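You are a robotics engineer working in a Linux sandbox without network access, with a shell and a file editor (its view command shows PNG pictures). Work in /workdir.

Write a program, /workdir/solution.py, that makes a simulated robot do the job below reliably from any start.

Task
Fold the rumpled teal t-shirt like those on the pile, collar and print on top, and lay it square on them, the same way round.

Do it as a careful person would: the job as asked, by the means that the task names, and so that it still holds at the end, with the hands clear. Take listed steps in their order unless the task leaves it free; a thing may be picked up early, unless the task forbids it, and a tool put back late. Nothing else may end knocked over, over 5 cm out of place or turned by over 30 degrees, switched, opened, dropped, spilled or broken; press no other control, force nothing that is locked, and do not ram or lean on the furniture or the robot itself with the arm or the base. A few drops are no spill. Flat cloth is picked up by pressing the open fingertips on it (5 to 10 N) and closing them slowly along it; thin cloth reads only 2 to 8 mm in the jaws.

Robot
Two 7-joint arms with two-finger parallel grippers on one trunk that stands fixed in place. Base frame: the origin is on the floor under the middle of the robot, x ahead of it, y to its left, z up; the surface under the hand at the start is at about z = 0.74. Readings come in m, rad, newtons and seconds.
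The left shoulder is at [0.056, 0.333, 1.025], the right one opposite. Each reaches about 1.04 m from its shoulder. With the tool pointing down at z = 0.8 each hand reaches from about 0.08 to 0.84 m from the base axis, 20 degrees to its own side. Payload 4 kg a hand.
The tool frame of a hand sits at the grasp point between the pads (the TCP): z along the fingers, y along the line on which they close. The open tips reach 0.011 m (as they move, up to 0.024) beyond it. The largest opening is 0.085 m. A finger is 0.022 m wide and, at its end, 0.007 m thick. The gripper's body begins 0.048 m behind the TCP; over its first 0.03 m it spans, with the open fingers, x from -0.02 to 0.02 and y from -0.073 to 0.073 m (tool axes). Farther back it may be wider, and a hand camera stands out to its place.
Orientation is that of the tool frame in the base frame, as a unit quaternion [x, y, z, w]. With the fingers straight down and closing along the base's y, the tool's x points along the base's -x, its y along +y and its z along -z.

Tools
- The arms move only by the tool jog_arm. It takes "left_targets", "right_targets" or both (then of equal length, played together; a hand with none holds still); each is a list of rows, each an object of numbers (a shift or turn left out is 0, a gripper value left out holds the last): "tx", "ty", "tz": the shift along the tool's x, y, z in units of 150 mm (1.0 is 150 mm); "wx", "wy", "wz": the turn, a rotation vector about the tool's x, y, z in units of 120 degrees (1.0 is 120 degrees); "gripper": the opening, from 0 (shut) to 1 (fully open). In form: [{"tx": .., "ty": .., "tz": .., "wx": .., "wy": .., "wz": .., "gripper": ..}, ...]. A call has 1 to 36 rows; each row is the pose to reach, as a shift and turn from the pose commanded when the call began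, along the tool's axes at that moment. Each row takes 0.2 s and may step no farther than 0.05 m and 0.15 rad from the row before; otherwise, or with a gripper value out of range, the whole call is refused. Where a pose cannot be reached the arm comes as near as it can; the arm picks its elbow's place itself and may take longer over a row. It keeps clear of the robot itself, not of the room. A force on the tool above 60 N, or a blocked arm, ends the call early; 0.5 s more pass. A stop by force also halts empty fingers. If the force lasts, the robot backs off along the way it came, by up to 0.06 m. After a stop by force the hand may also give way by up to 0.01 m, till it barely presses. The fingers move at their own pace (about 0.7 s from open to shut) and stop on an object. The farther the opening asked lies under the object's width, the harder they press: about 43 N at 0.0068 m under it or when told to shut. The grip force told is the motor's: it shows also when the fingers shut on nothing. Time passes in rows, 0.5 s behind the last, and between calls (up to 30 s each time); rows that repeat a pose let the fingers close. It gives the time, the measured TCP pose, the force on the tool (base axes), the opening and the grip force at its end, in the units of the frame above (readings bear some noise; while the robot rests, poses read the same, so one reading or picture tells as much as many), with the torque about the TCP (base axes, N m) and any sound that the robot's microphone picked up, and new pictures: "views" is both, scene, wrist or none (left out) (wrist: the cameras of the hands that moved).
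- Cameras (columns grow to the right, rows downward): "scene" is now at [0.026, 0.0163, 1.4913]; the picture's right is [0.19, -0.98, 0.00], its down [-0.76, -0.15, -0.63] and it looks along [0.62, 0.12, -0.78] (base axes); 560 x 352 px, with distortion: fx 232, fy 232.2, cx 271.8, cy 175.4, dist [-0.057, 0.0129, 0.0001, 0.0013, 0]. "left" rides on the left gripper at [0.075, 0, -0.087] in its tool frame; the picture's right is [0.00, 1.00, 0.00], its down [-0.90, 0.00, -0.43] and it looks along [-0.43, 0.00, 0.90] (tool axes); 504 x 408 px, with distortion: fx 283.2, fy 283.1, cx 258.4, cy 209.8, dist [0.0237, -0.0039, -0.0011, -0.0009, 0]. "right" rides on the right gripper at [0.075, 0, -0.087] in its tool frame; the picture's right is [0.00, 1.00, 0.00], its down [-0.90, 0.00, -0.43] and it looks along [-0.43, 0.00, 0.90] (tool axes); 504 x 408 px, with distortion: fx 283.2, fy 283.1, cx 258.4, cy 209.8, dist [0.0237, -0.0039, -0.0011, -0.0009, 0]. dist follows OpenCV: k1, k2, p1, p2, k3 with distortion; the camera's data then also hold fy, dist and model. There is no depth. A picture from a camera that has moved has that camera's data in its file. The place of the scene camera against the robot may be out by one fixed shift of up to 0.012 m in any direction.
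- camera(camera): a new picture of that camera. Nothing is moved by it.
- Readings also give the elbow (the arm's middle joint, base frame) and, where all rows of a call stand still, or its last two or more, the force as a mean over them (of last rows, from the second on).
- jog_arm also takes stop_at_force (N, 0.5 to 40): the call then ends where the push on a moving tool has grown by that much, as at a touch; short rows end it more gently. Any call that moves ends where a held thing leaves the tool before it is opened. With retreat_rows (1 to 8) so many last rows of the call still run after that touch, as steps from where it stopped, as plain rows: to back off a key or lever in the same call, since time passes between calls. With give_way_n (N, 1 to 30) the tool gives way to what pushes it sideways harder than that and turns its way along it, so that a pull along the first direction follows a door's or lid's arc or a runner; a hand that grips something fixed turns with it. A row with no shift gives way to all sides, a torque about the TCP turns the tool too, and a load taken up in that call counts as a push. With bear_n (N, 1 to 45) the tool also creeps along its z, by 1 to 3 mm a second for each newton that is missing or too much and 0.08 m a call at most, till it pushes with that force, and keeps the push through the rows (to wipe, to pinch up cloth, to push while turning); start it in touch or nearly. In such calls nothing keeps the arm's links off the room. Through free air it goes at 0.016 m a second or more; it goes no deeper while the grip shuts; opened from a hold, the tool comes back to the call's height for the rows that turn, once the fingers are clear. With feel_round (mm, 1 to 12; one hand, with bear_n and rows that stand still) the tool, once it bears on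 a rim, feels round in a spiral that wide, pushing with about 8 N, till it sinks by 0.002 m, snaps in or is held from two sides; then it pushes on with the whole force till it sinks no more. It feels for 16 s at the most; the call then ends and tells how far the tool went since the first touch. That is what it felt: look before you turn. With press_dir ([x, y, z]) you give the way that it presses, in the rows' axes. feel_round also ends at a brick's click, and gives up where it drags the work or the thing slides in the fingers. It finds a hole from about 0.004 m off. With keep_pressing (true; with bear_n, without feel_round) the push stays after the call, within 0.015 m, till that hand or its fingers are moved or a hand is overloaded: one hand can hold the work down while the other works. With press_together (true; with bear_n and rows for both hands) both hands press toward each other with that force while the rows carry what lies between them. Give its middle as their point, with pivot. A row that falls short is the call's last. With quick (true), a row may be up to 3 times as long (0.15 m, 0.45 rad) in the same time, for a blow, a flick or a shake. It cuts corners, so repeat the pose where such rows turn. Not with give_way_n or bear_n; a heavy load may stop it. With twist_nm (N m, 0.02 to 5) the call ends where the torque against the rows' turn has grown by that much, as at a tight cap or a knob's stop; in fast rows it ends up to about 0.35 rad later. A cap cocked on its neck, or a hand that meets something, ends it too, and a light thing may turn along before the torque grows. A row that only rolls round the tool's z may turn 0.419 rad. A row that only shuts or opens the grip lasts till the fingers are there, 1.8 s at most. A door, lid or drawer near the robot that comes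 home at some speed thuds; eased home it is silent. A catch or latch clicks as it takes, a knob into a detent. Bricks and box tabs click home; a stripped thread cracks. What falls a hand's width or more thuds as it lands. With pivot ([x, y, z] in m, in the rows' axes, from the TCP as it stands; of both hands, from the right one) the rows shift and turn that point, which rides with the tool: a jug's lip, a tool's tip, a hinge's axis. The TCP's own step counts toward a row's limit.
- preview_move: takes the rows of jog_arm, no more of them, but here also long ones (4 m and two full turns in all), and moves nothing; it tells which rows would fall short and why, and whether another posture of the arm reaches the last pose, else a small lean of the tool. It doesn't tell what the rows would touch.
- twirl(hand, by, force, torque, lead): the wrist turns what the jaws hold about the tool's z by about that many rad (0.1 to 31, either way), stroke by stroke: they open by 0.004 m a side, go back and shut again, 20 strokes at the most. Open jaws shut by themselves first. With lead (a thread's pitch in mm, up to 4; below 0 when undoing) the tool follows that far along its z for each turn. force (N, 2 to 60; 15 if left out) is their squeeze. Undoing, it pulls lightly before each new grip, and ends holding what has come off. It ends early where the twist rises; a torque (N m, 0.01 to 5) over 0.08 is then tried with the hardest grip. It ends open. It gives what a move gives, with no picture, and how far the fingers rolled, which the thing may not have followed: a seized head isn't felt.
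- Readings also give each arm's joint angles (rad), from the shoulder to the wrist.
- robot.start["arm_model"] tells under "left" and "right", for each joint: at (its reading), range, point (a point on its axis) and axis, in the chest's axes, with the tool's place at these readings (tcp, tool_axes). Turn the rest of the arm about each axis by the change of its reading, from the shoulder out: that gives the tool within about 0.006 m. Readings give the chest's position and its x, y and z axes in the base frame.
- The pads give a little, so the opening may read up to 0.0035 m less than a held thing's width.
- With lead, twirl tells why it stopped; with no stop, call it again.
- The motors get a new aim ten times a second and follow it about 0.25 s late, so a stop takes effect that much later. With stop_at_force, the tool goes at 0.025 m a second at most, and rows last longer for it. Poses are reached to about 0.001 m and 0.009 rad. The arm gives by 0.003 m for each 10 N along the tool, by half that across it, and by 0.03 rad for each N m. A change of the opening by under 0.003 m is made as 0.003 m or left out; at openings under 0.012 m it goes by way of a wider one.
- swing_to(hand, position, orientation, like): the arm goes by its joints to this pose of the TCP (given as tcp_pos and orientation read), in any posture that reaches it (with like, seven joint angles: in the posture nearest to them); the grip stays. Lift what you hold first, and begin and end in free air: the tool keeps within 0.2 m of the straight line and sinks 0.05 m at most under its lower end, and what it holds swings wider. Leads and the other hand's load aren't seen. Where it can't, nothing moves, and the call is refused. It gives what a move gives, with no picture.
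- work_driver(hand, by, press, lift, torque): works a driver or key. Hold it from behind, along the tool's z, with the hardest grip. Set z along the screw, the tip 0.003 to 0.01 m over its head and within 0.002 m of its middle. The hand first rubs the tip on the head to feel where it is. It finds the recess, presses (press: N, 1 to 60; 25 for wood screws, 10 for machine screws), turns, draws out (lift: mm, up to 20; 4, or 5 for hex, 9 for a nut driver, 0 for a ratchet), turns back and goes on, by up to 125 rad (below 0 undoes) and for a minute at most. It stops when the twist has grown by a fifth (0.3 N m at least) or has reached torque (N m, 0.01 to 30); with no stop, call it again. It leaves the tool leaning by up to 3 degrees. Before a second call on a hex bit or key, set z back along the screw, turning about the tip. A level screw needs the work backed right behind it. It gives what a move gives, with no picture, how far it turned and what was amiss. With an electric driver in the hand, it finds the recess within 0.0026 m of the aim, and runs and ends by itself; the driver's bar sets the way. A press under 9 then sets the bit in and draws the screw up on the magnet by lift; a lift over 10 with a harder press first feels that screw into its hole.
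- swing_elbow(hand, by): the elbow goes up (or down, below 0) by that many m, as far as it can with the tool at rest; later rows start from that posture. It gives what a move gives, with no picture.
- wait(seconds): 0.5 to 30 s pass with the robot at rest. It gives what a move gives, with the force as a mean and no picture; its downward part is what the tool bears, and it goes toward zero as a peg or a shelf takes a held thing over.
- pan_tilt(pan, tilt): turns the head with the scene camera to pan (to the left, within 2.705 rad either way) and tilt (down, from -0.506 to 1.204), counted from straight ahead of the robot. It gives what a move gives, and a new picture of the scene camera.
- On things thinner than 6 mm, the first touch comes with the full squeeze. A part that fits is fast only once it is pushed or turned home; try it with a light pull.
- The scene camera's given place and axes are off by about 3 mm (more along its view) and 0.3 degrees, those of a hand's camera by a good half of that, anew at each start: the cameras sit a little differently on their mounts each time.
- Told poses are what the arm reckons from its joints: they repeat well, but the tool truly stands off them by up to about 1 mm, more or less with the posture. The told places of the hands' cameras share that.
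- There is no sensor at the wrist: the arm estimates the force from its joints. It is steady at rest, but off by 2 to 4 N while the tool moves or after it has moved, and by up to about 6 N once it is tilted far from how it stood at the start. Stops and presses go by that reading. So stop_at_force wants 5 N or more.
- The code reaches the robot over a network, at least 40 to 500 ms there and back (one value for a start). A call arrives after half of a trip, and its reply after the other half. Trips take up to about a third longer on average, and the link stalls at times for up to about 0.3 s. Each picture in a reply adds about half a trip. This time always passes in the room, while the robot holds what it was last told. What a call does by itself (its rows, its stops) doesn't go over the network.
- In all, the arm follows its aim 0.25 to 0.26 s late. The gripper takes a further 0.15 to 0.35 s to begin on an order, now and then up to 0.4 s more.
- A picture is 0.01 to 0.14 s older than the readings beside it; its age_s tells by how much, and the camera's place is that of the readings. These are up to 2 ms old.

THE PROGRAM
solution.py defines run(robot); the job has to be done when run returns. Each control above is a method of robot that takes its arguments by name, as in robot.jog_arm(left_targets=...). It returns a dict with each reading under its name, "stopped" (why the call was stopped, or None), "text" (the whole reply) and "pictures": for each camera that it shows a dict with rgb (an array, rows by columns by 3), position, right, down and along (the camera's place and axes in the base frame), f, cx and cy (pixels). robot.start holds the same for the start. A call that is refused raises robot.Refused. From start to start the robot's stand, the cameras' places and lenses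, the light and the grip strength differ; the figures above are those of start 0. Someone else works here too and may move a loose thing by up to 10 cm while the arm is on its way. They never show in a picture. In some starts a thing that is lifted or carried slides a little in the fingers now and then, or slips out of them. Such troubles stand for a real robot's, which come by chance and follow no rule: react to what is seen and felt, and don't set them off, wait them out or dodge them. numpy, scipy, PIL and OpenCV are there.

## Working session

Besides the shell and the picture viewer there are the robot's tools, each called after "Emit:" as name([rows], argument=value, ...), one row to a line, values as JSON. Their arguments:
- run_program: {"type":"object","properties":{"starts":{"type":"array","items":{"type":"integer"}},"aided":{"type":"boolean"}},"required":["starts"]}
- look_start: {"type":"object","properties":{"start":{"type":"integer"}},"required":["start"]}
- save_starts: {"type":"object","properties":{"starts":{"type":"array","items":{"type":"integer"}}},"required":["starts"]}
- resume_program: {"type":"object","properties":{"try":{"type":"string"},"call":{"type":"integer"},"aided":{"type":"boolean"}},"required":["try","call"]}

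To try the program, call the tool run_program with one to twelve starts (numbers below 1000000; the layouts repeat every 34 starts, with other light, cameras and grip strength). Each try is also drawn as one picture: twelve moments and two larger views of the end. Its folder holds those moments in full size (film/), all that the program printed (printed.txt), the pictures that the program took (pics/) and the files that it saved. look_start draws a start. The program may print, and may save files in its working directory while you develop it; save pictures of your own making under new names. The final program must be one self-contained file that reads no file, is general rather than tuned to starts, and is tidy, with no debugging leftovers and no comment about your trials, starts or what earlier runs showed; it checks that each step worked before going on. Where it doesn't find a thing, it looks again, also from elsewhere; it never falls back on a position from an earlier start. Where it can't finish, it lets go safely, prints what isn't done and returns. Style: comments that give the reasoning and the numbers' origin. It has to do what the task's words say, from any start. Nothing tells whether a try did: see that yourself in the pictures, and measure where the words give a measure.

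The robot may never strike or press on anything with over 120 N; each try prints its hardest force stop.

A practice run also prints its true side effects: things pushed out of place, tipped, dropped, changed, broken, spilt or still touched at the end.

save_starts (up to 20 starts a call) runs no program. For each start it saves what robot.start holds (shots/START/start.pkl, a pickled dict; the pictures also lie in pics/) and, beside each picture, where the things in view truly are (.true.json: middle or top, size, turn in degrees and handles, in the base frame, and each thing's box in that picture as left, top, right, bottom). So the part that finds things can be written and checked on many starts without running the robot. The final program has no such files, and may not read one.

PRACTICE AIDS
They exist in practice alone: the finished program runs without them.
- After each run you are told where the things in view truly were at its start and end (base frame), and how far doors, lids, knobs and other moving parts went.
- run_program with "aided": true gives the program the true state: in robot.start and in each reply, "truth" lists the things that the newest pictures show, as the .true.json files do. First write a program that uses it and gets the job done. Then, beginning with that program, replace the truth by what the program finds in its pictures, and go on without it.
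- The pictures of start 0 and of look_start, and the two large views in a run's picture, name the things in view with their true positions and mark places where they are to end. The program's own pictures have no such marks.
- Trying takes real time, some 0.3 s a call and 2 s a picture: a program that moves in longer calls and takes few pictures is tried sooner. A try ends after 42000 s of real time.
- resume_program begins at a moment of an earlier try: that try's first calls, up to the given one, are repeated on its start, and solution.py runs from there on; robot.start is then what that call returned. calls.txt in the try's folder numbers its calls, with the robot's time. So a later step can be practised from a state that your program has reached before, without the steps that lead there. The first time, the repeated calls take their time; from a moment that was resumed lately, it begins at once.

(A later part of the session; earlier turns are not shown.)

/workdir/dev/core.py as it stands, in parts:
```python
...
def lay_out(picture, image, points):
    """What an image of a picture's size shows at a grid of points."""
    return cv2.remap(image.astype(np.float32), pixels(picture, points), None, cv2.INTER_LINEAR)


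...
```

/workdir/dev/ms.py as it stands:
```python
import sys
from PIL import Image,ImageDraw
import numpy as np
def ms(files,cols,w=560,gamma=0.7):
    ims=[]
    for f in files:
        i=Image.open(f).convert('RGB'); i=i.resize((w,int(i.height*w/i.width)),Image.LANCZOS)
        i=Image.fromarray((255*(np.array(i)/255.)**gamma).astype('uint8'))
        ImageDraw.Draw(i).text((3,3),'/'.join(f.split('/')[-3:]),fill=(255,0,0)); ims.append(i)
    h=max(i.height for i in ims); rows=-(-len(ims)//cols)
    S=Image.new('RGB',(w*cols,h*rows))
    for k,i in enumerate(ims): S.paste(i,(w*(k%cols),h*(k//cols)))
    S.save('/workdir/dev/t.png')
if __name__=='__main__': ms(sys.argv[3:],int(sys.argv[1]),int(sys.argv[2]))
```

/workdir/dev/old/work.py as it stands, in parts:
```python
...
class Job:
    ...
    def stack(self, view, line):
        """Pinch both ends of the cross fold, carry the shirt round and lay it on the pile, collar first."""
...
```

Emit:
run_program(starts=[14,15,16,17,18,19,20,21,22,23,24,25], aided=true)

```text
start 14: the program ran to its end; ended at 208 s after 61 calls; force stops 0; side effects: none; picture: runs/011_start14/film.png
truly, at the start (base frame, m): teal t-shirt middle [0.464, 0.029, 0.781], its own corners (two of the hem, then the upper outer ends) [[0.607, 0.035, 0.742], [0.47, 0.012, 0.741], [0.518, 0.131, 0.743], [0.556, -0.021, 0.741]], the middle of its top edge [0.33, -0.011, 0.749], 13% lying open; folded teal t-shirt middle [0.404, 0.466, 0.769], turned -89.0 degrees; folded teal t-shirt middle [0.409, 0.472, 0.75], turned -91.0 degrees
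truly, at the end (base frame, m): teal t-shirt middle [0.367, 0.483, 0.791], its own corners (two of the hem, then the upper outer ends) [[0.54, 0.558, 0.781], [0.517, 0.467, 0.78], [0.43, 0.508, 0.792], [0.351, 0.437, 0.78]], the middle of its top edge [0.529, 0.497, 0.789], 28% lying open
{}
table [ 0.739  0.195 -0.36 ] pile [0.777 0.402 0.472 0.01  0.361 0.282 0.167]
  flat? [0.061, 0.208, 0.035, 0.039, -0.024, 0.0, -150.764]
  grip [8.3] [7]
chest 45 493
  grip [7.0] [8]
hem 61 1432
  span 0.509
  apart 0.237
  grip [6.7] [7]
  span 0.579
  apart 0.356
  grip [6.7] [8]
both 116 4377
  span 0.391
spread 137 5466
  flat? [0.452, 0.17, 0.002, 0.001, 0.011, 0.427, -0.579]
  flat? [0.45, 0.163, 0.002, 0.001, 0.015, 0.432, -0.242]
  grip [7.7, 8.3] [8, 10]
halved 166 6126
  half? [0.142, 0.007, 79.202, 0.309, 0.321, 0.334, 0.333, 0.231, 0.237]
  half? [0.143, 0.008, 79.413, 0.315, 0.325, 0.34, 0.337, 0.225, 0.24]
  grip [8.0, 9.0] [9, 8]
  held [7.0, 8.0]
  high [0.006, 0.008]
  turn [0.006, 0.008]
  end [0.006, 0.006]
stacked 205 7067
over far,left [-0.017  0.034] near,right [ 0.012 -0.004] print [-0.038  0.019]

start 15: the program ran to its end; ended at 200 s after 53 calls; force stops 0; side effects: none; picture: runs/011_start15/film.png
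truly, at the start (base frame, m): teal t-shirt middle [0.562, 0.128, 0.781], its own corners (two of the hem, then the upper outer ends) [[0.685, 0.201, 0.742], [0.575, 0.116, 0.741], [0.562, 0.243, 0.743], [0.667, 0.128, 0.741]], the middle of its top edge [0.463, 0.03, 0.749], 13% lying open; folded teal t-shirt middle [0.503, 0.566, 0.769], turned -89.0 degrees; folded teal t-shirt middle [0.509, 0.573, 0.75], turned -91.0 degrees
truly, at the end (base frame, m): teal t-shirt middle [0.476, 0.587, 0.792], its own corners (two of the hem, then the upper outer ends) [[0.613, 0.603, 0.783], [0.616, 0.541, 0.781], [0.547, 0.622, 0.788], [0.467, 0.526, 0.78]], the middle of its top edge [0.664, 0.614, 0.783], 28% lying open
{'end': 0.045}
table [ 0.74   0.295 -0.263] pile [0.774 0.5   0.57  0.018 0.358 0.283 0.163]
  flat? [0.302, 0.95, 0.024, 0.021, -0.023, 0.0, -148.402]
  grip [8.0] [9]
chest 47 567
  grip [4.0] [8]
hem 65 1591
  span 0.575
  apart 0.409
  grip [3.2] [9]
both 94 3357
  span 0.446
spread 117 4195
  flat? [0.418, -0.111, 0.001, 0.002, -0.019, 0.475, 180.001]
  flat? [0.418, -0.133, 0.002, 0.001, -0.018, 0.475, 179.045]
  grip [5.1, 6.8] [8, 8]
halved 150 5365
  half? [0.165, 0.002, 99.189, 0.32, 0.346, 0.352, 0.334, 0.246, 0.211]
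  half? [0.167, 0.002, 98.749, 0.328, 0.357, 0.355, 0.328, 0.238, 0.218]
  grip [5.5, 6.8] [9, 9]
  held [5.1, 6.5]
  high [0.006, 0.007]
  turn [0.005, 0.006]
  end [0.006, 0.004]
stacked 196 6673
over far,left [-0.012  0.023] near,right [ 0.027 -0.004] print [-0.023  0.026]

start 16: the program ran to its end; ended at 112 s after 33 calls; force stops 0; side effects: none; picture: runs/011_start16/film.png
truly, at the start (base frame, m): teal t-shirt middle [0.512, 0.023, 0.781], its own corners (two of the hem, then the upper outer ends) [[0.461, 0.157, 0.742], [0.526, 0.034, 0.741], [0.398, 0.042, 0.743], [0.53, 0.126, 0.741]], the middle of its top edge [0.591, -0.092, 0.749], 13% lying open; folded teal t-shirt middle [0.453, 0.466, 0.769], turned -89.0 degrees; folded teal t-shirt middle [0.459, 0.473, 0.75], turned -91.0 degrees
truly, at the end (base frame, m): teal t-shirt middle [0.532, -0.042, 0.744], its own corners (two of the hem, then the upper outer ends) [[0.237, 0.146, 0.722], [0.218, -0.141, 0.694], [0.67, -0.257, 0.741], [0.741, 0.172, 0.759]], the middle of its top edge [0.82, -0.056, 0.742], 72% lying open; folded teal t-shirt middle [0.453, 0.466, 0.769], turned -89.0 degrees; folded teal t-shirt middle [0.459, 0.473, 0.75], turned -91.0 degrees
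{'open': 0.075}
table [ 0.74   0.253 -0.36 ] pile [0.774 0.452 0.467 0.009 0.361 0.282 0.168]
  flat? [0.462, 1.297, 0.016, 0.024, 0.014, 0.0, -59.373]
  grip [7.2] [8]
chest 44 560
  grip [4.3] [7]
hem 61 1512
  span 0.51
  apart 0.341
  grip [3.2] [6]
both 90 3242
  span 0.369
spread 110 4077
  flat? [0.395, -0.006, 0.001, 0.004, -0.026, 0.472, -3.021]
limit

start 17: the program ran to its end; ended at 110 s after 33 calls; force stops 0; side effects: none; picture: runs/011_start17/film.png
truly, at the start (base frame, m): teal t-shirt middle [0.564, 0.021, 0.781], its own corners (two of the hem, then the upper outer ends) [[0.43, 0.07, 0.742], [0.566, 0.039, 0.741], [0.476, -0.053, 0.743], [0.498, 0.102, 0.741]], the middle of its top edge [0.704, 0.007, 0.749], 13% lying open; folded teal t-shirt middle [0.504, 0.466, 0.769], turned -89.0 degrees; folded teal t-shirt middle [0.509, 0.472, 0.75], turned -91.0 degrees
truly, at the end (base frame, m): teal t-shirt middle [0.543, -0.006, 0.74], its own corners (two of the hem, then the upper outer ends) [[0.25, 0.149, 0.607], [0.269, -0.214, 0.673], [0.738, -0.212, 0.741], [0.644, 0.103, 0.741]], the middle of its top edge [0.84, 0.065, 0.742], 65% lying open; folded teal t-shirt middle [0.504, 0.466, 0.769], turned -89.0 degrees; folded teal t-shirt middle [0.509, 0.472, 0.75], turned -91.0 degrees
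{'open': 0.045}
table [ 0.739  0.293 -0.355] pile [0.775 0.502 0.47  0.018 0.361 0.283 0.169]
  flat? [0.438, 1.14, 0.021, 0.02, 0.021, 0.0, -23.98]
  grip [8.4] [9]
chest 44 468
  grip [7.9] [8]
hem 61 1442
  span 0.527
  apart 0.352
  grip [3.5] [9]
both 88 3148
  span 0.398
spread 109 4339
  flat? [0.398, 0.083, 0.001, 0.002, 0.042, 0.444, 5.062]
limit

start 18: the program ran to its end; ended at 136 s after 40 calls; force stops 0; side effects: none; picture: runs/011_start18/film.png
truly, at the start (base frame, m): teal t-shirt middle [0.515, 0.071, 0.781], its own corners (two of the hem, then the upper outer ends) [[0.378, 0.112, 0.742], [0.515, 0.089, 0.741], [0.431, -0.008, 0.743], [0.443, 0.148, 0.741]], the middle of its top edge [0.655, 0.065, 0.749], 13% lying open; folded teal t-shirt middle [0.454, 0.516, 0.769], turned -89.0 degrees; folded teal t-shirt middle [0.459, 0.522, 0.75], turned -91.0 degrees
truly, at the end (base frame, m): teal t-shirt middle [0.489, 0.218, 0.764], its own corners (two of the hem, then the upper outer ends) [[0.575, 0.007, 0.742], [0.472, 0.033, 0.742], [0.525, 0.298, 0.741], [0.44, 0.261, 0.741]], the middle of its top edge [0.412, 0.281, 0.782], 22% lying open; folded teal t-shirt middle [0.454, 0.516, 0.769], turned -89.0 degrees; folded teal t-shirt middle [0.459, 0.522, 0.75], turned -91.0 degrees
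{'lean': 0}
table [ 0.74   0.23  -0.308] pile [0.776 0.452 0.52  0.01  0.353 0.284 0.162]
  flat? [0.437, 1.177, 0.016, 0.018, 0.018, 0.0, -19.213]
  grip [7.6] [7]
chest 45 570
  grip [6.7] [8]
hem 62 1405
  span 0.481
  apart 0.195
  grip [6.3] [7]
  span 0.575
  apart 0.245
  grip [8.0] [9]
UPSET 116 Upset('stopped in row 10 (right hand): the held thing left the tool; the commanded pose is now the measured one') ['limited', 'spread', 'take_hem', 'stretch', 'carry', 'move', 'play']
  flat? [0.635, 1.54, 0.088, 0.027, -0.034, 0.0, 179.304]
limit

start 19: the program ran to its end; ended at 198 s after 61 calls; force stops 0; side effects: none; picture: runs/011_start19/film.png
truly, at the start (base frame, m): teal t-shirt middle [0.464, 0.028, 0.781], its own corners (two of the hem, then the upper outer ends) [[0.604, 0.055, 0.742], [0.472, 0.013, 0.741], [0.502, 0.137, 0.743], [0.562, -0.007, 0.741]], the middle of its top edge [0.336, -0.03, 0.749], 13% lying open; folded teal t-shirt middle [0.404, 0.466, 0.769], turned -89.0 degrees; folded teal t-shirt middle [0.409, 0.472, 0.75], turned -91.0 degrees
truly, at the end (base frame, m): teal t-shirt middle [0.382, 0.485, 0.789], its own corners (two of the hem, then the upper outer ends) [[0.555, 0.578, 0.781], [0.531, 0.44, 0.786], [0.436, 0.515, 0.792], [0.384, 0.463, 0.781]], the middle of its top edge [0.549, 0.474, 0.787], 29% lying open
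{'line': 0.025}
table [ 0.74   0.208 -0.368] pile [0.772 0.405 0.47  0.018 0.359 0.283 0.165]
  flat? [0.306, 0.955, 0.026, 0.02, -0.011, 0.0, -173.444]
  grip [7.3] [9]
chest 45 533
  grip [8.4] [10]
hem 61 1530
  span 0.494
  apart 0.246
  grip [5.3] [10]
  span 0.576
  apart 0.41
  grip [2.4] [8]
both 110 4332
  span 0.43
spread 130 5341
  flat? [0.466, 0.061, 0.001, 0.002, 0.007, 0.434, 3.036]
  flat? [0.468, 0.066, 0.001, 0.002, 0.011, 0.437, 2.867]
  grip [3.8, 7.7] [10, 8]
halved 157 6383
  half? [0.15, 0.004, 78.301, 0.321, 0.342, 0.328, 0.328, 0.238, 0.248]
  half? [0.15, 0.004, 77.905, 0.325, 0.344, 0.331, 0.331, 0.241, 0.246]
  grip [8.0, 8.0] [8, 8]
  held [8.0, 7.7]
  high [0.005, 0.011]
  turn [0.004, 0.012]
  end [0.004, 0.006]
stacked 195 7231
over far,left [-0.011  0.034] near,right [ 0.004 -0.004] print [-0.025  0.012]

start 20: the program ran to its end; ended at 212 s after 61 calls; force stops 0; side effects: none; picture: runs/011_start20/film.png
truly, at the start (base frame, m): teal t-shirt middle [0.562, 0.028, 0.781], its own corners (two of the hem, then the upper outer ends) [[0.677, 0.112, 0.742], [0.576, 0.017, 0.741], [0.55, 0.142, 0.743], [0.666, 0.038, 0.741]], the middle of its top edge [0.473, -0.08, 0.749], 13% lying open; folded teal t-shirt middle [0.503, 0.466, 0.769], turned -89.0 degrees; folded teal t-shirt middle [0.509, 0.473, 0.75], turned -91.0 degrees
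truly, at the end (base frame, m): teal t-shirt middle [0.463, 0.479, 0.794], its own corners (two of the hem, then the upper outer ends) [[0.573, 0.46, 0.781], [0.588, 0.488, 0.788], [0.533, 0.536, 0.788], [0.487, 0.417, 0.78]], the middle of its top edge [0.656, 0.474, 0.781], 28% lying open
{'line': -0.02}
table [ 0.74   0.303 -0.368] pile [0.774 0.501 0.47  0.    0.359 0.281 0.164]
  flat? [0.362, 1.104, 0.035, 0.025, -0.045, 0.0, -135.792]
  grip [7.5] [8]
chest 43 609
  grip [4.7] [8]
hem 60 1620
  span 0.495
  apart 0.235
  grip [3.6] [8]
  span 0.552
  apart 0.387
  grip [5.7] [9]
both 117 4971
  span 0.421
spread 138 5911
  flat? [0.445, 0.016, 0.003, 0.003, 0.017, 0.437, 6.159]
  flat? [0.452, 0.027, 0.003, 0.002, 0.022, 0.376, 5.426]
  grip [3.6, 3.9] [8, 7]
halved 168 6506
  half? [0.157, 0.004, 80.39, 0.332, 0.363, 0.344, 0.325, 0.221, 0.25]
  half? [0.158, 0.004, 80.218, 0.329, 0.361, 0.344, 0.325, 0.22, 0.245]
  grip [6.8, 6.5] [9, 8]
  held [6.5, 6.5]
  high [0.007, 0.005]
  turn [0.007, 0.006]
  end [0.007, 0.005]
stacked 209 7444
over far,left [-0.013  0.007] near,right [ 0.027 -0.003] print [-0.026  0.003]

start 21: the program ran to its end; ended at 179 s after 53 calls; force stops 0; side effects: none; picture: runs/011_start21/film.png
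truly, at the start (base frame, m): teal t-shirt middle [0.518, 0.077, 0.781], its own corners (two of the hem, then the upper outer ends) [[0.586, -0.048, 0.742], [0.505, 0.065, 0.741], [0.633, 0.074, 0.743], [0.514, -0.027, 0.741]], the middle of its top edge [0.423, 0.18, 0.749], 13% lying open; folded teal t-shirt middle [0.454, 0.516, 0.769], turned -89.0 degrees; folded teal t-shirt middle [0.459, 0.522, 0.75], turned -91.0 degrees
truly, at the end (base frame, m): teal t-shirt middle [0.408, 0.526, 0.791], its own corners (two of the hem, then the upper outer ends) [[0.544, 0.528, 0.781], [0.598, 0.44, 0.784], [0.417, 0.57, 0.789], [0.435, 0.489, 0.78]], the middle of its top edge [0.566, 0.522, 0.788], 28% lying open
{'inset': 0.05}
table [ 0.739  0.24  -0.315] pile [0.771 0.452 0.518 0.011 0.36  0.283 0.164]
  flat? [0.279, 0.87, 0.027, 0.02, -0.047, 0.0, 126.84]
  grip [7.5] [10]
chest 43 565
  grip [3.9] [9]
hem 62 1552
  span 0.546
  apart 0.381
  grip [5.1] [7]
both 88 3142
  span 0.407
spread 109 3928
  flat? [0.454, 0.072, 0.001, 0.001, -0.013, 0.451, 0.878]
  flat? [0.452, 0.072, 0.001, 0.001, -0.012, 0.442, 1.129]
  grip [5.1, 5.1] [8, 9]
halved 137 4614
  half? [0.143, 0.006, 81.039, 0.338, 0.337, 0.335, 0.326, 0.243, 0.249]
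  half? [0.146, 0.004, 81.015, 0.343, 0.344, 0.34, 0.331, 0.244, 0.249]
  grip [4.5, 6.9] [7, 8]
  held [4.5, 6.3]
  high [0.005, 0.008]
  turn [0.005, 0.008]
  end [0.004, 0.005]
stacked 176 6317
over far,left [-0.014  0.022] near,right [ 0.026 -0.005] print [-0.052  0.009]

start 22: the program ran to its end; ended at 177 s after 53 calls; force stops 0; side effects: none; picture: runs/011_start22/film.png
truly, at the start (base frame, m): teal t-shirt middle [0.463, 0.022, 0.781], its own corners (two of the hem, then the upper outer ends) [[0.367, 0.128, 0.742], [0.472, 0.037, 0.741], [0.35, -0.002, 0.743], [0.442, 0.125, 0.741]], the middle of its top edge [0.579, -0.056, 0.749], 13% lying open; folded teal t-shirt middle [0.403, 0.466, 0.769], turned -89.0 degrees; folded teal t-shirt middle [0.409, 0.473, 0.75], turned -91.0 degrees
truly, at the end (base frame, m): teal t-shirt middle [0.372, 0.466, 0.793], its own corners (two of the hem, then the upper outer ends) [[0.486, 0.455, 0.786], [0.477, 0.344, 0.797], [0.438, 0.503, 0.8], [0.385, 0.439, 0.78]], the middle of its top edge [0.545, 0.471, 0.781], 28% lying open
{'lean': 0.9, 'end': 0.015}
table [ 0.74   0.195 -0.365] pile [0.776 0.403 0.469 0.019 0.359 0.281 0.166]
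  flat? [0.432, 1.239, 0.015, 0.02, 0.014, 0.0, -47.172]
  grip [7.1] [9]
chest 43 640
  grip [3.6] [9]
hem 60 1583
  span 0.503
  apart 0.348
  grip [2.7] [8]
both 86 3240
  span 0.409
spread 105 3916
  flat? [0.405, -0.135, 0.002, 0.004, -0.004, 0.45, 2.273]
  flat? [0.4, -0.138, 0.001, 0.004, -0.001, 0.455, 3.18]
  grip [3.6, 7.1] [7, 7]
halved 134 4638
  half? [0.165, 0.002, 80.09, 0.315, 0.345, 0.333, 0.306, 0.23, 0.218]
  half? [0.167, 0.001, 79.695, 0.32, 0.346, 0.33, 0.303, 0.228, 0.223]
  grip [8.0, 8.0] [8, 8]
  held [7.1, 7.1]
  high [0.005, 0.005]
  turn [0.003, 0.004]
  end [0.004, 0.005]
stacked 174 6300
over far,left [-0.01  0.01] near,right [0.022 0.01 ] print [-0.013 -0.014]

start 23: the program ran to its end; ended at 134 s after 41 calls; force stops 0; side effects: none; picture: runs/011_start23/film.png
truly, at the start (base frame, m): teal t-shirt middle [0.517, 0.078, 0.781], its own corners (two of the hem, then the upper outer ends) [[0.632, -0.005, 0.742], [0.511, 0.062, 0.741], [0.622, 0.125, 0.743], [0.558, -0.018, 0.741]], the middle of its top edge [0.387, 0.131, 0.749], 13% lying open; folded teal t-shirt middle [0.454, 0.516, 0.769], turned -89.0 degrees; folded teal t-shirt middle [0.459, 0.522, 0.75], turned -91.0 degrees
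truly, at the end (base frame, m): teal t-shirt middle [0.641, -0.008, 0.747], its own corners (two of the hem, then the upper outer ends) [[0.991, -0.17, 0.763], [0.958, 0.249, 0.746], [0.426, 0.264, 0.75], [0.473, -0.161, 0.757]], the middle of its top edge [0.353, -0.093, 0.742], 74% lying open; folded teal t-shirt middle [0.454, 0.516, 0.769], turned -89.0 degrees; folded teal t-shirt middle [0.459, 0.522, 0.75], turned -91.0 degrees
{'end': 0.015, 'drop': 0.012}
table [ 0.74   0.245 -0.305] pile [0.776 0.451 0.52  0.018 0.357 0.283 0.164]
  flat? [0.361, 1.048, 0.031, 0.027, -0.029, 0.0, 158.04]
  grip [7.6] [8]
chest 42 461
  grip [7.2] [7]
hem 60 1492
  span 0.498
  apart 0.158
  grip [6.8] [8]
  span 0.503
  apart 0.373
  grip [5.2] [8]
both 110 4448
  span 0.413
spread 132 5610
  flat? [0.365, -0.173, 0.002, 0.003, 0.02, 0.451, -175.015]
limit

start 24: the program ran to its end; ended at 201 s after 59 calls; force stops 0; side effects: crew shirt is still touched; picture: runs/011_start24/film.png
truly, at the start (base frame, m): teal t-shirt middle [0.462, 0.023, 0.781], its own corners (two of the hem, then the upper outer ends) [[0.388, 0.144, 0.742], [0.474, 0.036, 0.741], [0.347, 0.02, 0.743], [0.461, 0.127, 0.741]], the middle of its top edge [0.562, -0.076, 0.749], 13% lying open; folded teal t-shirt middle [0.404, 0.466, 0.769], turned -89.0 degrees; folded teal t-shirt middle [0.409, 0.472, 0.75], turned -91.0 degrees
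truly, at the end (base frame, m): teal t-shirt middle [0.268, 0.557, 0.953], its own corners (two of the hem, then the upper outer ends) [[0.371, 0.534, 0.786], [0.331, 0.576, 0.903], [0.245, 0.524, 0.897], [0.291, 0.471, 0.783]], the middle of its top edge [0.355, 0.622, 0.871], 9% lying open; folded teal t-shirt middle [0.404, 0.466, 0.769], turned -89.0 degrees; folded teal t-shirt middle [0.409, 0.472, 0.75], turned -91.0 degrees
{'pull2': 0.02}
table [ 0.739  0.188 -0.37 ] pile [0.773 0.4   0.469 0.    0.356 0.284 0.167]
  flat? [0.457, 1.287, 0.018, 0.024, 0.01, 0.0, -52.596]
  grip [7.5] [8]
chest 48 667
  grip [3.5] [8]
hem 66 1627
  span 0.514
  apart 0.368
  grip [3.2] [8]
both 91 3042
  span 0.412
spread 113 3829
  flat? [0.436, -0.027, 0.002, 0.001, 0.01, 0.432, 1.905]
  flat? [0.428, -0.043, 0.003, 0.002, 0.01, 0.432, 2.36]
  grip [5.3, 5.3] [9, 7]
halved 144 4525
  half? [0.163, 0.003, 80.814, 0.325, 0.351, 0.339, 0.336, 0.223, 0.245]
  half? [0.163, 0.004, 80.133, 0.321, 0.344, 0.336, 0.332, 0.226, 0.246]
  grip [6.7, 7.5] [8, 7]
  held [6.5, 7.3]
  high [0.005, 0.009]
UPSET 177 Upset('the left arm fell short') ['lay_on_pile', 'fly', 'carry', 'move', 'play']
UPSET 183 Upset('the right arm fell short') ['trail', 'move', 'play']
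UPSET 187 Upset('the right arm fell short') ['trail', 'move', 'play']
UPSET 192 Upset('the right arm fell short') ['trail', 'move', 'play']
UPSET 196 Upset('the right arm fell short') ['trail', 'move', 'play']
UPSET 201 Upset('the right arm fell short') ['trail', 'move', 'play']

start 25: the program ran to its end; ended at 182 s after 53 calls; force stops 0; side effects: none; picture: runs/011_start25/film.png
truly, at the start (base frame, m): teal t-shirt middle [0.512, 0.072, 0.781], its own corners (two of the hem, then the upper outer ends) [[0.44, 0.196, 0.742], [0.524, 0.085, 0.741], [0.397, 0.073, 0.743], [0.513, 0.177, 0.741]], the middle of its top edge [0.61, -0.028, 0.749], 13% lying open; folded teal t-shirt middle [0.454, 0.516, 0.769], turned -89.0 degrees; folded teal t-shirt middle [0.459, 0.522, 0.75], turned -91.0 degrees
truly, at the end (base frame, m): teal t-shirt middle [0.419, 0.532, 0.792], its own corners (two of the hem, then the upper outer ends) [[0.556, 0.565, 0.788], [0.575, 0.497, 0.781], [0.503, 0.57, 0.789], [0.408, 0.502, 0.78]], the middle of its top edge [0.59, 0.549, 0.784], 28% lying open
{'pace2': 0.04, 'line': 0.015}
table [ 0.739  0.24  -0.31 ] pile [0.773 0.454 0.52  0.    0.359 0.281 0.162]
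  flat? [0.467, 1.315, 0.015, 0.021, 0.015, 0.0, -53.473]
  grip [6.8] [8]
chest 44 591
  grip [4.6] [8]
hem 61 1416
  span 0.534
  apart 0.35
  grip [2.7] [7]
both 88 3105
  span 0.408
spread 111 3977
  flat? [0.448, -0.01, 0.001, 0.002, 0.008, 0.456, 2.337]
  flat? [0.448, -0.017, 0.001, 0.001, 0.01, 0.422, 1.293]
  grip [8.0, 5.3] [8, 9]
halved 141 4726
  half? [0.151, 0.003, 79.763, 0.324, 0.342, 0.335, 0.335, 0.228, 0.247]
  half? [0.153, 0.003, 79.759, 0.329, 0.346, 0.339, 0.339, 0.221, 0.252]
  grip [7.6, 7.2] [8, 8]
  held [7.6, 6.8]
  high [0.006, 0.007]
  turn [0.004, 0.007]
  end [0.006, 0.005]
stacked 178 6254
over far,left [-0.013  0.019] near,right [ 0.027 -0.003] print [-0.036  0.011]
```

```bash
cd /workdir/dev; python - <<'EOF'
from ms import ms
import glob
f=[sorted(glob.glob(f'/workdir/runs/011_start{s}/pics/*_left.png'))[-1] for s in (14,15,19,20,21,22,25)]
ms(f,4,500,0.7)
EOF
cat /tmp/prof1.txt; ls /workdir/runs/011_start20 /workdir/runs/011_start20/film; for s in 14 15 19 20 21 22 25; do grep truth /workdir/runs/011_start$s/log.txt | tail -1 | sed 's/.*neck/neck/'; done
```

```text
{'end': 0.03} x -0.007 -0.021 y right -0.026 left 0.013 print [-0.027 -0.028] top 0.058 
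{'end': 0.045} x -0.009 -0.018 y right -0.010 left 0.021 print [-0.025 -0.012] top 0.062 
{'end': 0.03, 'lean': 0} x -0.011 -0.011 y right -0.073 left -0.015 print [-0.02  -0.091] top 0.040 
{'end': 0.045, 'lean': 0} x -0.003 -0.019 y right -0.010 left 0.031 print [-0.028  0.009] top 0.058 
{'end': 0.03, 'bend': 0.012} x -0.007 -0.020 y right -0.022 left 0.008 print [-0.025 -0.023] top 0.057 
{'end': 0.015, 'bend': 0.012} x -0.006 -0.021 y right -0.034 left 0.001 print [-0.028 -0.04 ] top 0.051 
{'end': 0.03, 'drop': 0.01} x -0.009 -0.019 y right -0.034 left 0.011 print [-0.024 -0.037] top 0.066 
{'end': 0.03, 'lean': -0.4} x -0.008 -0.008 y right -0.084 left -0.016 print [-0.017 -0.096] top 0.039 
/workdir/runs/011_start20:
calls.txt
film
film.png
log.txt
n00_pile.png
n01_flat.png
n02_chest.png
n03_chest.png
n04_corner.png
n05_corner.png
n06_toward.png
n07_corner.png
n08_toward.png
n09_toward.png
n10_corner.png
n11_toward.png
n12_toward.png
n13_corner.png
n14_hang.png
n15_flat.png
n16_flat.png
n17_half.png
n18_half.png
n19_ends.png
n20_side.png
n21_end.png
pics
printed.txt
solution.py

/workdir/runs/011_start20/film:
00_0s.png
01_19s.png
02_37s.png
03_60s.png
04_79s.png
05_98s.png
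06_125s.png
07_139s.png
08_157s.png
09_173s.png
10_202s.png
11_212s.png
neck [0.529, 0.497, 0.789] top 0.822 open 0.28 box [[0.216, 0.349, 0.799], [0.526, 0.343, 0.801], [0.551, 0.607, 0.786], [0.234, 0.639, 0.79]]
neck [0.664, 0.614, 0.783] top 0.826 open 0.28 box [[0.307, 0.701, 0.815], [0.322, 0.455, 0.801], [0.653, 0.457, 0.8], [0.641, 0.719, 0.8]]
neck [0.549, 0.474, 0.787] top 0.814 open 0.29 box [[0.236, 0.643, 0.765], [0.238, 0.341, 0.799], [0.543, 0.336, 0.796], [0.559, 0.619, 0.777]]
neck [0.656, 0.474, 0.781] top 0.838 open 0.28 box [[0.316, 0.581, 0.814], [0.314, 0.347, 0.799], [0.651, 0.338, 0.795], [0.634, 0.609, 0.789]]
neck [0.566, 0.522, 0.788] top 0.819 open 0.28 box [[0.272, 0.667, 0.794], [0.257, 0.396, 0.794], [0.601, 0.388, 0.781], [0.589, 0.632, 0.792]]
neck [0.545, 0.471, 0.781] top 0.831 open 0.28 box [[0.219, 0.589, 0.821], [0.232, 0.321, 0.803], [0.547, 0.338, 0.792], [0.529, 0.6, 0.8]]
neck [0.59, 0.549, 0.784] top 0.828 open 0.28 box [[0.251, 0.66, 0.81], [0.266, 0.401, 0.8], [0.589, 0.394, 0.804], [0.558, 0.672, 0.781]]
```

View /workdir/dev/t.png

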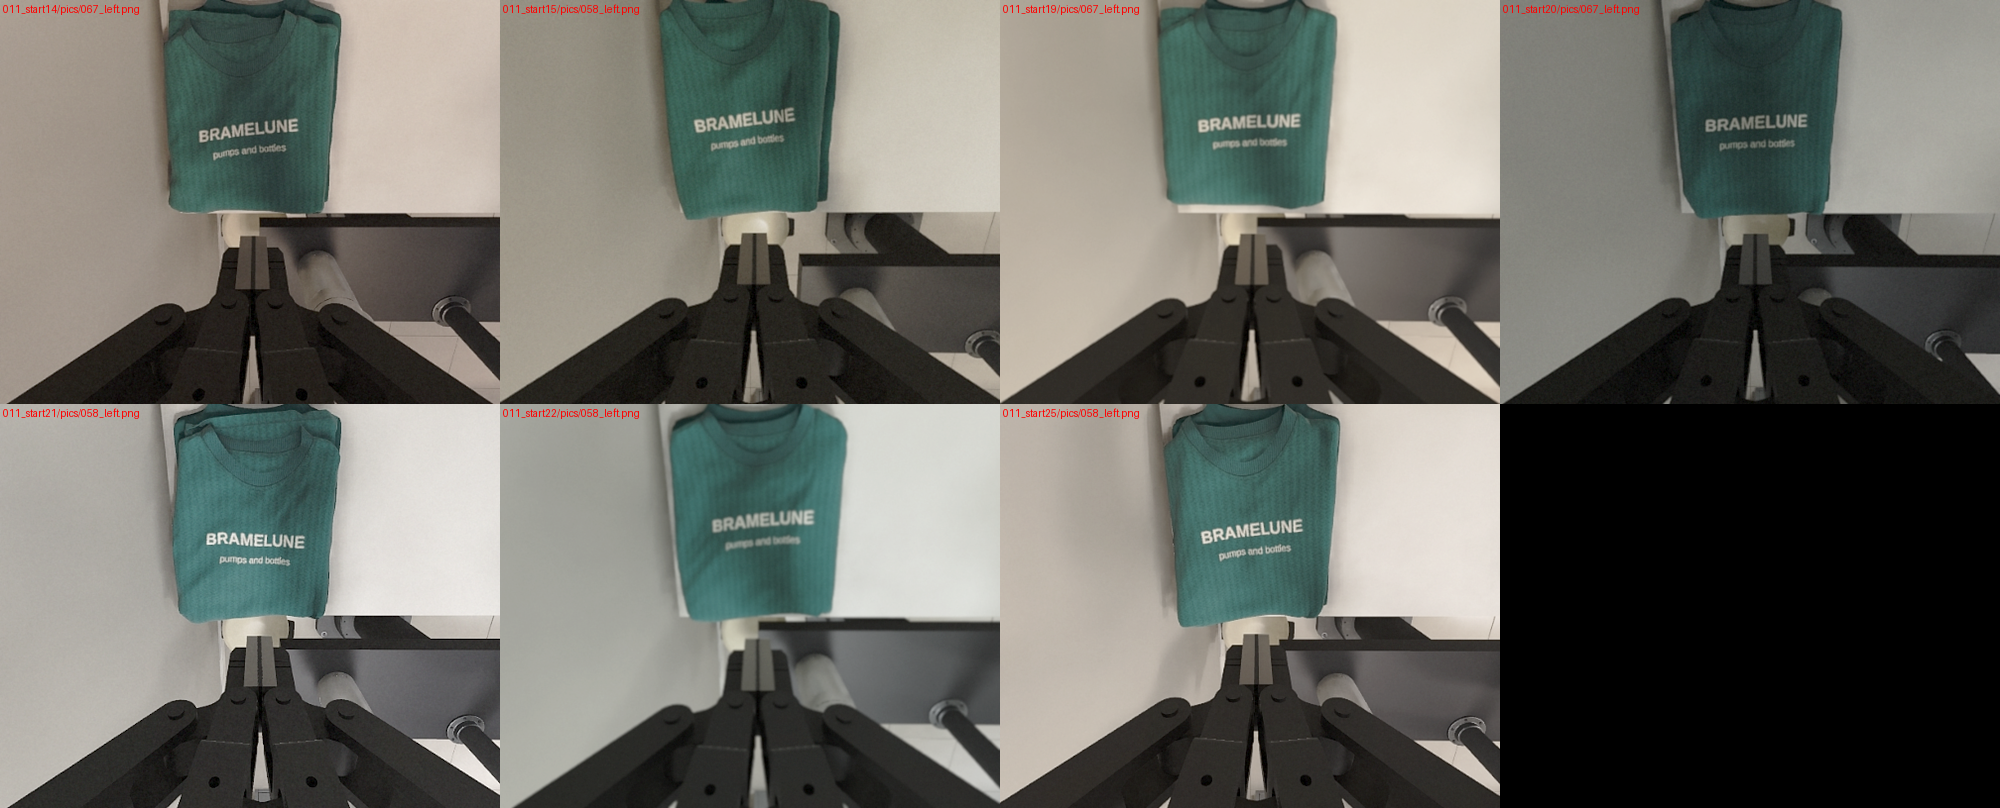

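View /workdir/runs/011_start20/film.png

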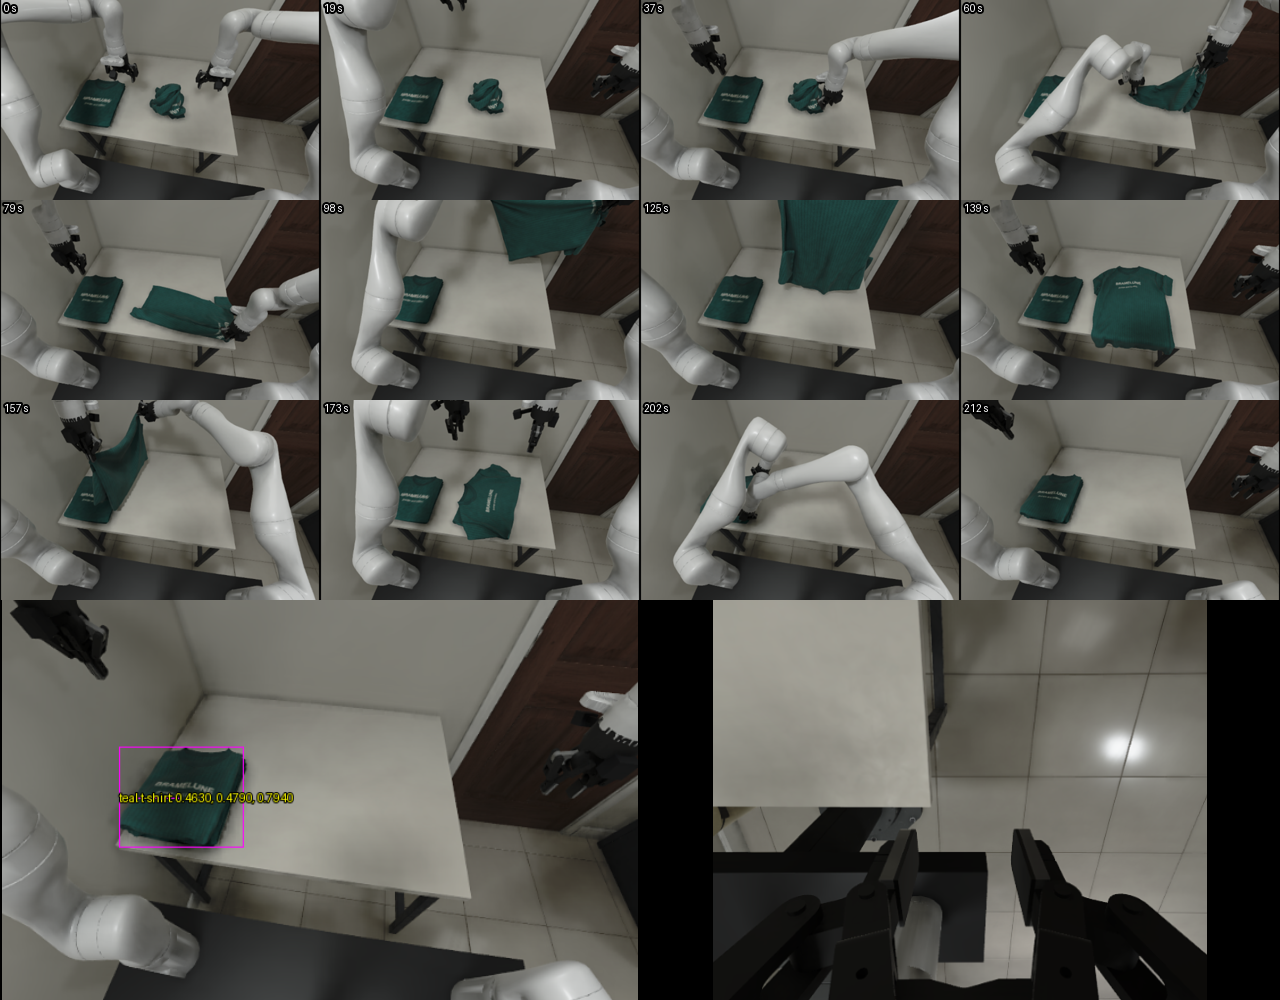

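```bash
cd /workdir/dev; cat > off.py <<'EOF'
import json,glob,numpy as np,re,ast
from PIL import Image
exec(open('/workdir/dev/core.py').read())
def load(f):
    p=json.load(open(f[:-4]+'.json')); p['rgb']=np.array(Image.open(f).convert('RGB'))
    for k in('position','right','down','along'): p[k]=np.array(p[k])
    return p
def pile_of(run):
    return np.array(ast.literal_eval(re.search(r'pile (\[.*?\])',[l for l in open(run+'/log.txt') if l.strip().startswith('pile') and '0.769]' in l][0]).group(1)))
def truths(run):
    out=[]
    for l in open(run+'/log.txt'):
        if l.startswith('['): head=l
        m=re.match(r'\s+truth (\[\[.*?\]\]) neck (\[.*?\]) top (\S+) open (\S+) box (.*)',l)
        if m: out.append((head,np.array(ast.literal_eval(m[1])),np.array(ast.literal_eval(m[2])),float(m[3]),float(m[4]),np.array(ast.literal_eval(m[5]))))
    return out
def rect(p,c,z,half=0.24,res=0.001):
    g=np.arange(half,-half,-res); P=np.stack([*np.meshgrid(c[0]+g,c[1]+g,indexing='ij'),np.full((len(g),)*2,z)],-1)
    im=lay_out(p,p['rgb'],P); return (255*(im/255.)**0.6).astype(np.uint8)
EOF
cat > v1.py <<'EOF'
from off import *
import sys
ims=[]; run0=sys.argv[1]
def fin(im,t,pts=()):
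    px=lambda q:(int(240-q[1]*1000),int(240-q[0]*1000))
    cv2.rectangle(im,px((0.186,0.143)),px((-0.186,-0.143)),(255,255,0),1)
    for q in pts: cv2.circle(im,px(q),4,(255,0,0),-1)
    cv2.putText(im,t,(3,18),0,0.6,(255,0,0),2); return im
S=sys.argv[2].split(',')
run=f'/workdir/runs/{run0}_start{S[0]}'; c=pile_of(run)
ims.append(fin(rect(load(sorted(glob.glob(run+'/pics/*_left.png'))[3]),c,0.775),'pile'))
for s in S:
    run=f'/workdir/runs/{run0}_start{s}'; c=pile_of(run); t=truths(run)[-1]
    ims.append(fin(rect(load(sorted(glob.glob(run+'/pics/*_left.png'))[-1]),c,0.797),f'{s} top {t[3]}',[*(t[5]-c),t[2]-c]))
ims+=[ims[0]*0]*(-len(ims)%4)
Image.fromarray(np.vstack([np.hstack(ims[i:i+4]) for i in range(0,len(ims),4)])).save('t.png')
EOF
ls ../runs/011_start14/pics | head -20; python v1.py 011 14,15,19,20,21,22,25; python - <<'EOF'
import json
t=json.load(open('/workdir/shots/14/pics/000_scene.true.json'))
print(json.dumps(t)[:2500])
EOF
```

```text
000_left.json
000_left.png
000_right.json
000_right.png
000_scene.json
000_scene.png
005_scene.json
005_scene.png
006_scene.json
006_scene.png
011_left.json
011_left.png
011_right.json
011_right.png
011_scene.json
011_scene.png
012_left.json
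012_left.png
012_right.json
012_right.png
{"time_s": 0.0, "things": [{"name": "teal t-shirt", "centre": [0.464, 0.029, 0.781], "corners": [[0.331, -0.018, 0.742], [0.488, -0.088, 0.751], [0.609, 0.038, 0.753], [0.445, 0.14, 0.771]], "top_z": 0.881, "own_corners": [[0.607, 0.035, 0.742], [0.47, 0.012, 0.741], [0.518, 0.131, 0.743], [0.556, -0.021, 0.741]], "lies_open": 0.13, "neck": [0.33, -0.011, 0.749], "box": [212, 143, 290, 222]}, {"name": "folded teal t-shirt", "centre": [0.404, 0.466, 0.769], "size": [0.286, 0.372, 0.02], "yaw": -89.0, "tilt": 0, "foot_top_z": [0.76, 0.779], "box": [32, 153, 155, 269]}, {"name": "folded teal t-shirt", "centre": [0.409, 0.472, 0.75], "size": [0.286, 0.372, 0.02], "yaw": -91.0, "tilt": 0, "foot_top_z": [0.74, 0.76], "box": [80, 161, 157, 268]}]}
```

View /workdir/dev/t.png

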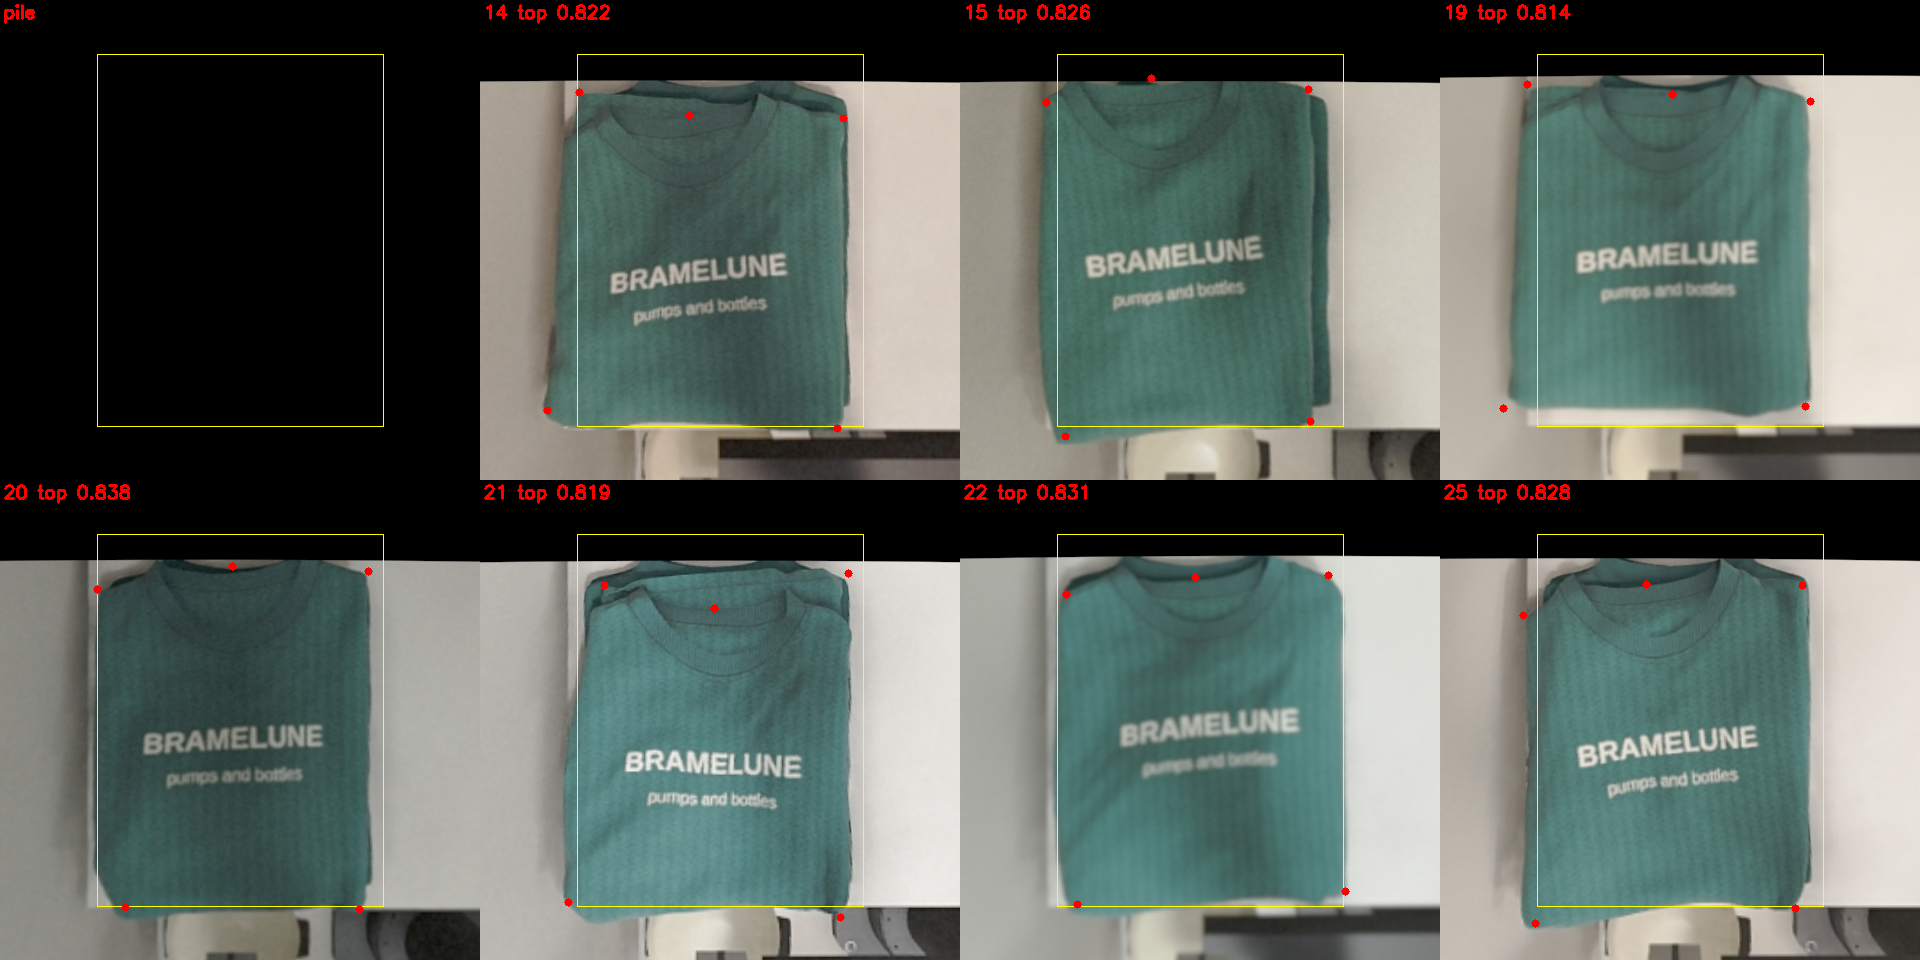

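```bash
cd /workdir/dev; python - <<'EOF'
from PIL import Image,ImageDraw
import glob
def last(s,k): 
    f=sorted(glob.glob(f'/workdir/runs/011_start{s}/n*_{k}.png')); return f[-1] if f else None
def sheet(items,cols,crop,out):
    ims=[]
    for s,f in items:
        i=Image.open(f).convert('RGB').crop(crop); ImageDraw.Draw(i).text((3,3),f'start {s} {f.split("/")[-1]}',fill=(255,0,0)); ims.append(i)
    w,h=ims[0].size; S=Image.new('RGB',(w*cols,h*-(-len(ims)//cols)))
    for k,i in enumerate(ims): S.paste(i,(w*(k%cols),h*(k//cols)))
    S.save(out)
sheet([(s,last(s,'flat')) for s in range(14,26)],4,(60,0,480,390),'t.png')
sheet([(s,last(s,k)) for k in('ends','side') for s in (14,15,19,20,21,22,24,25)],4,(100,40,480,390),'t1.png')
EOF
```

```text
(no output)
```

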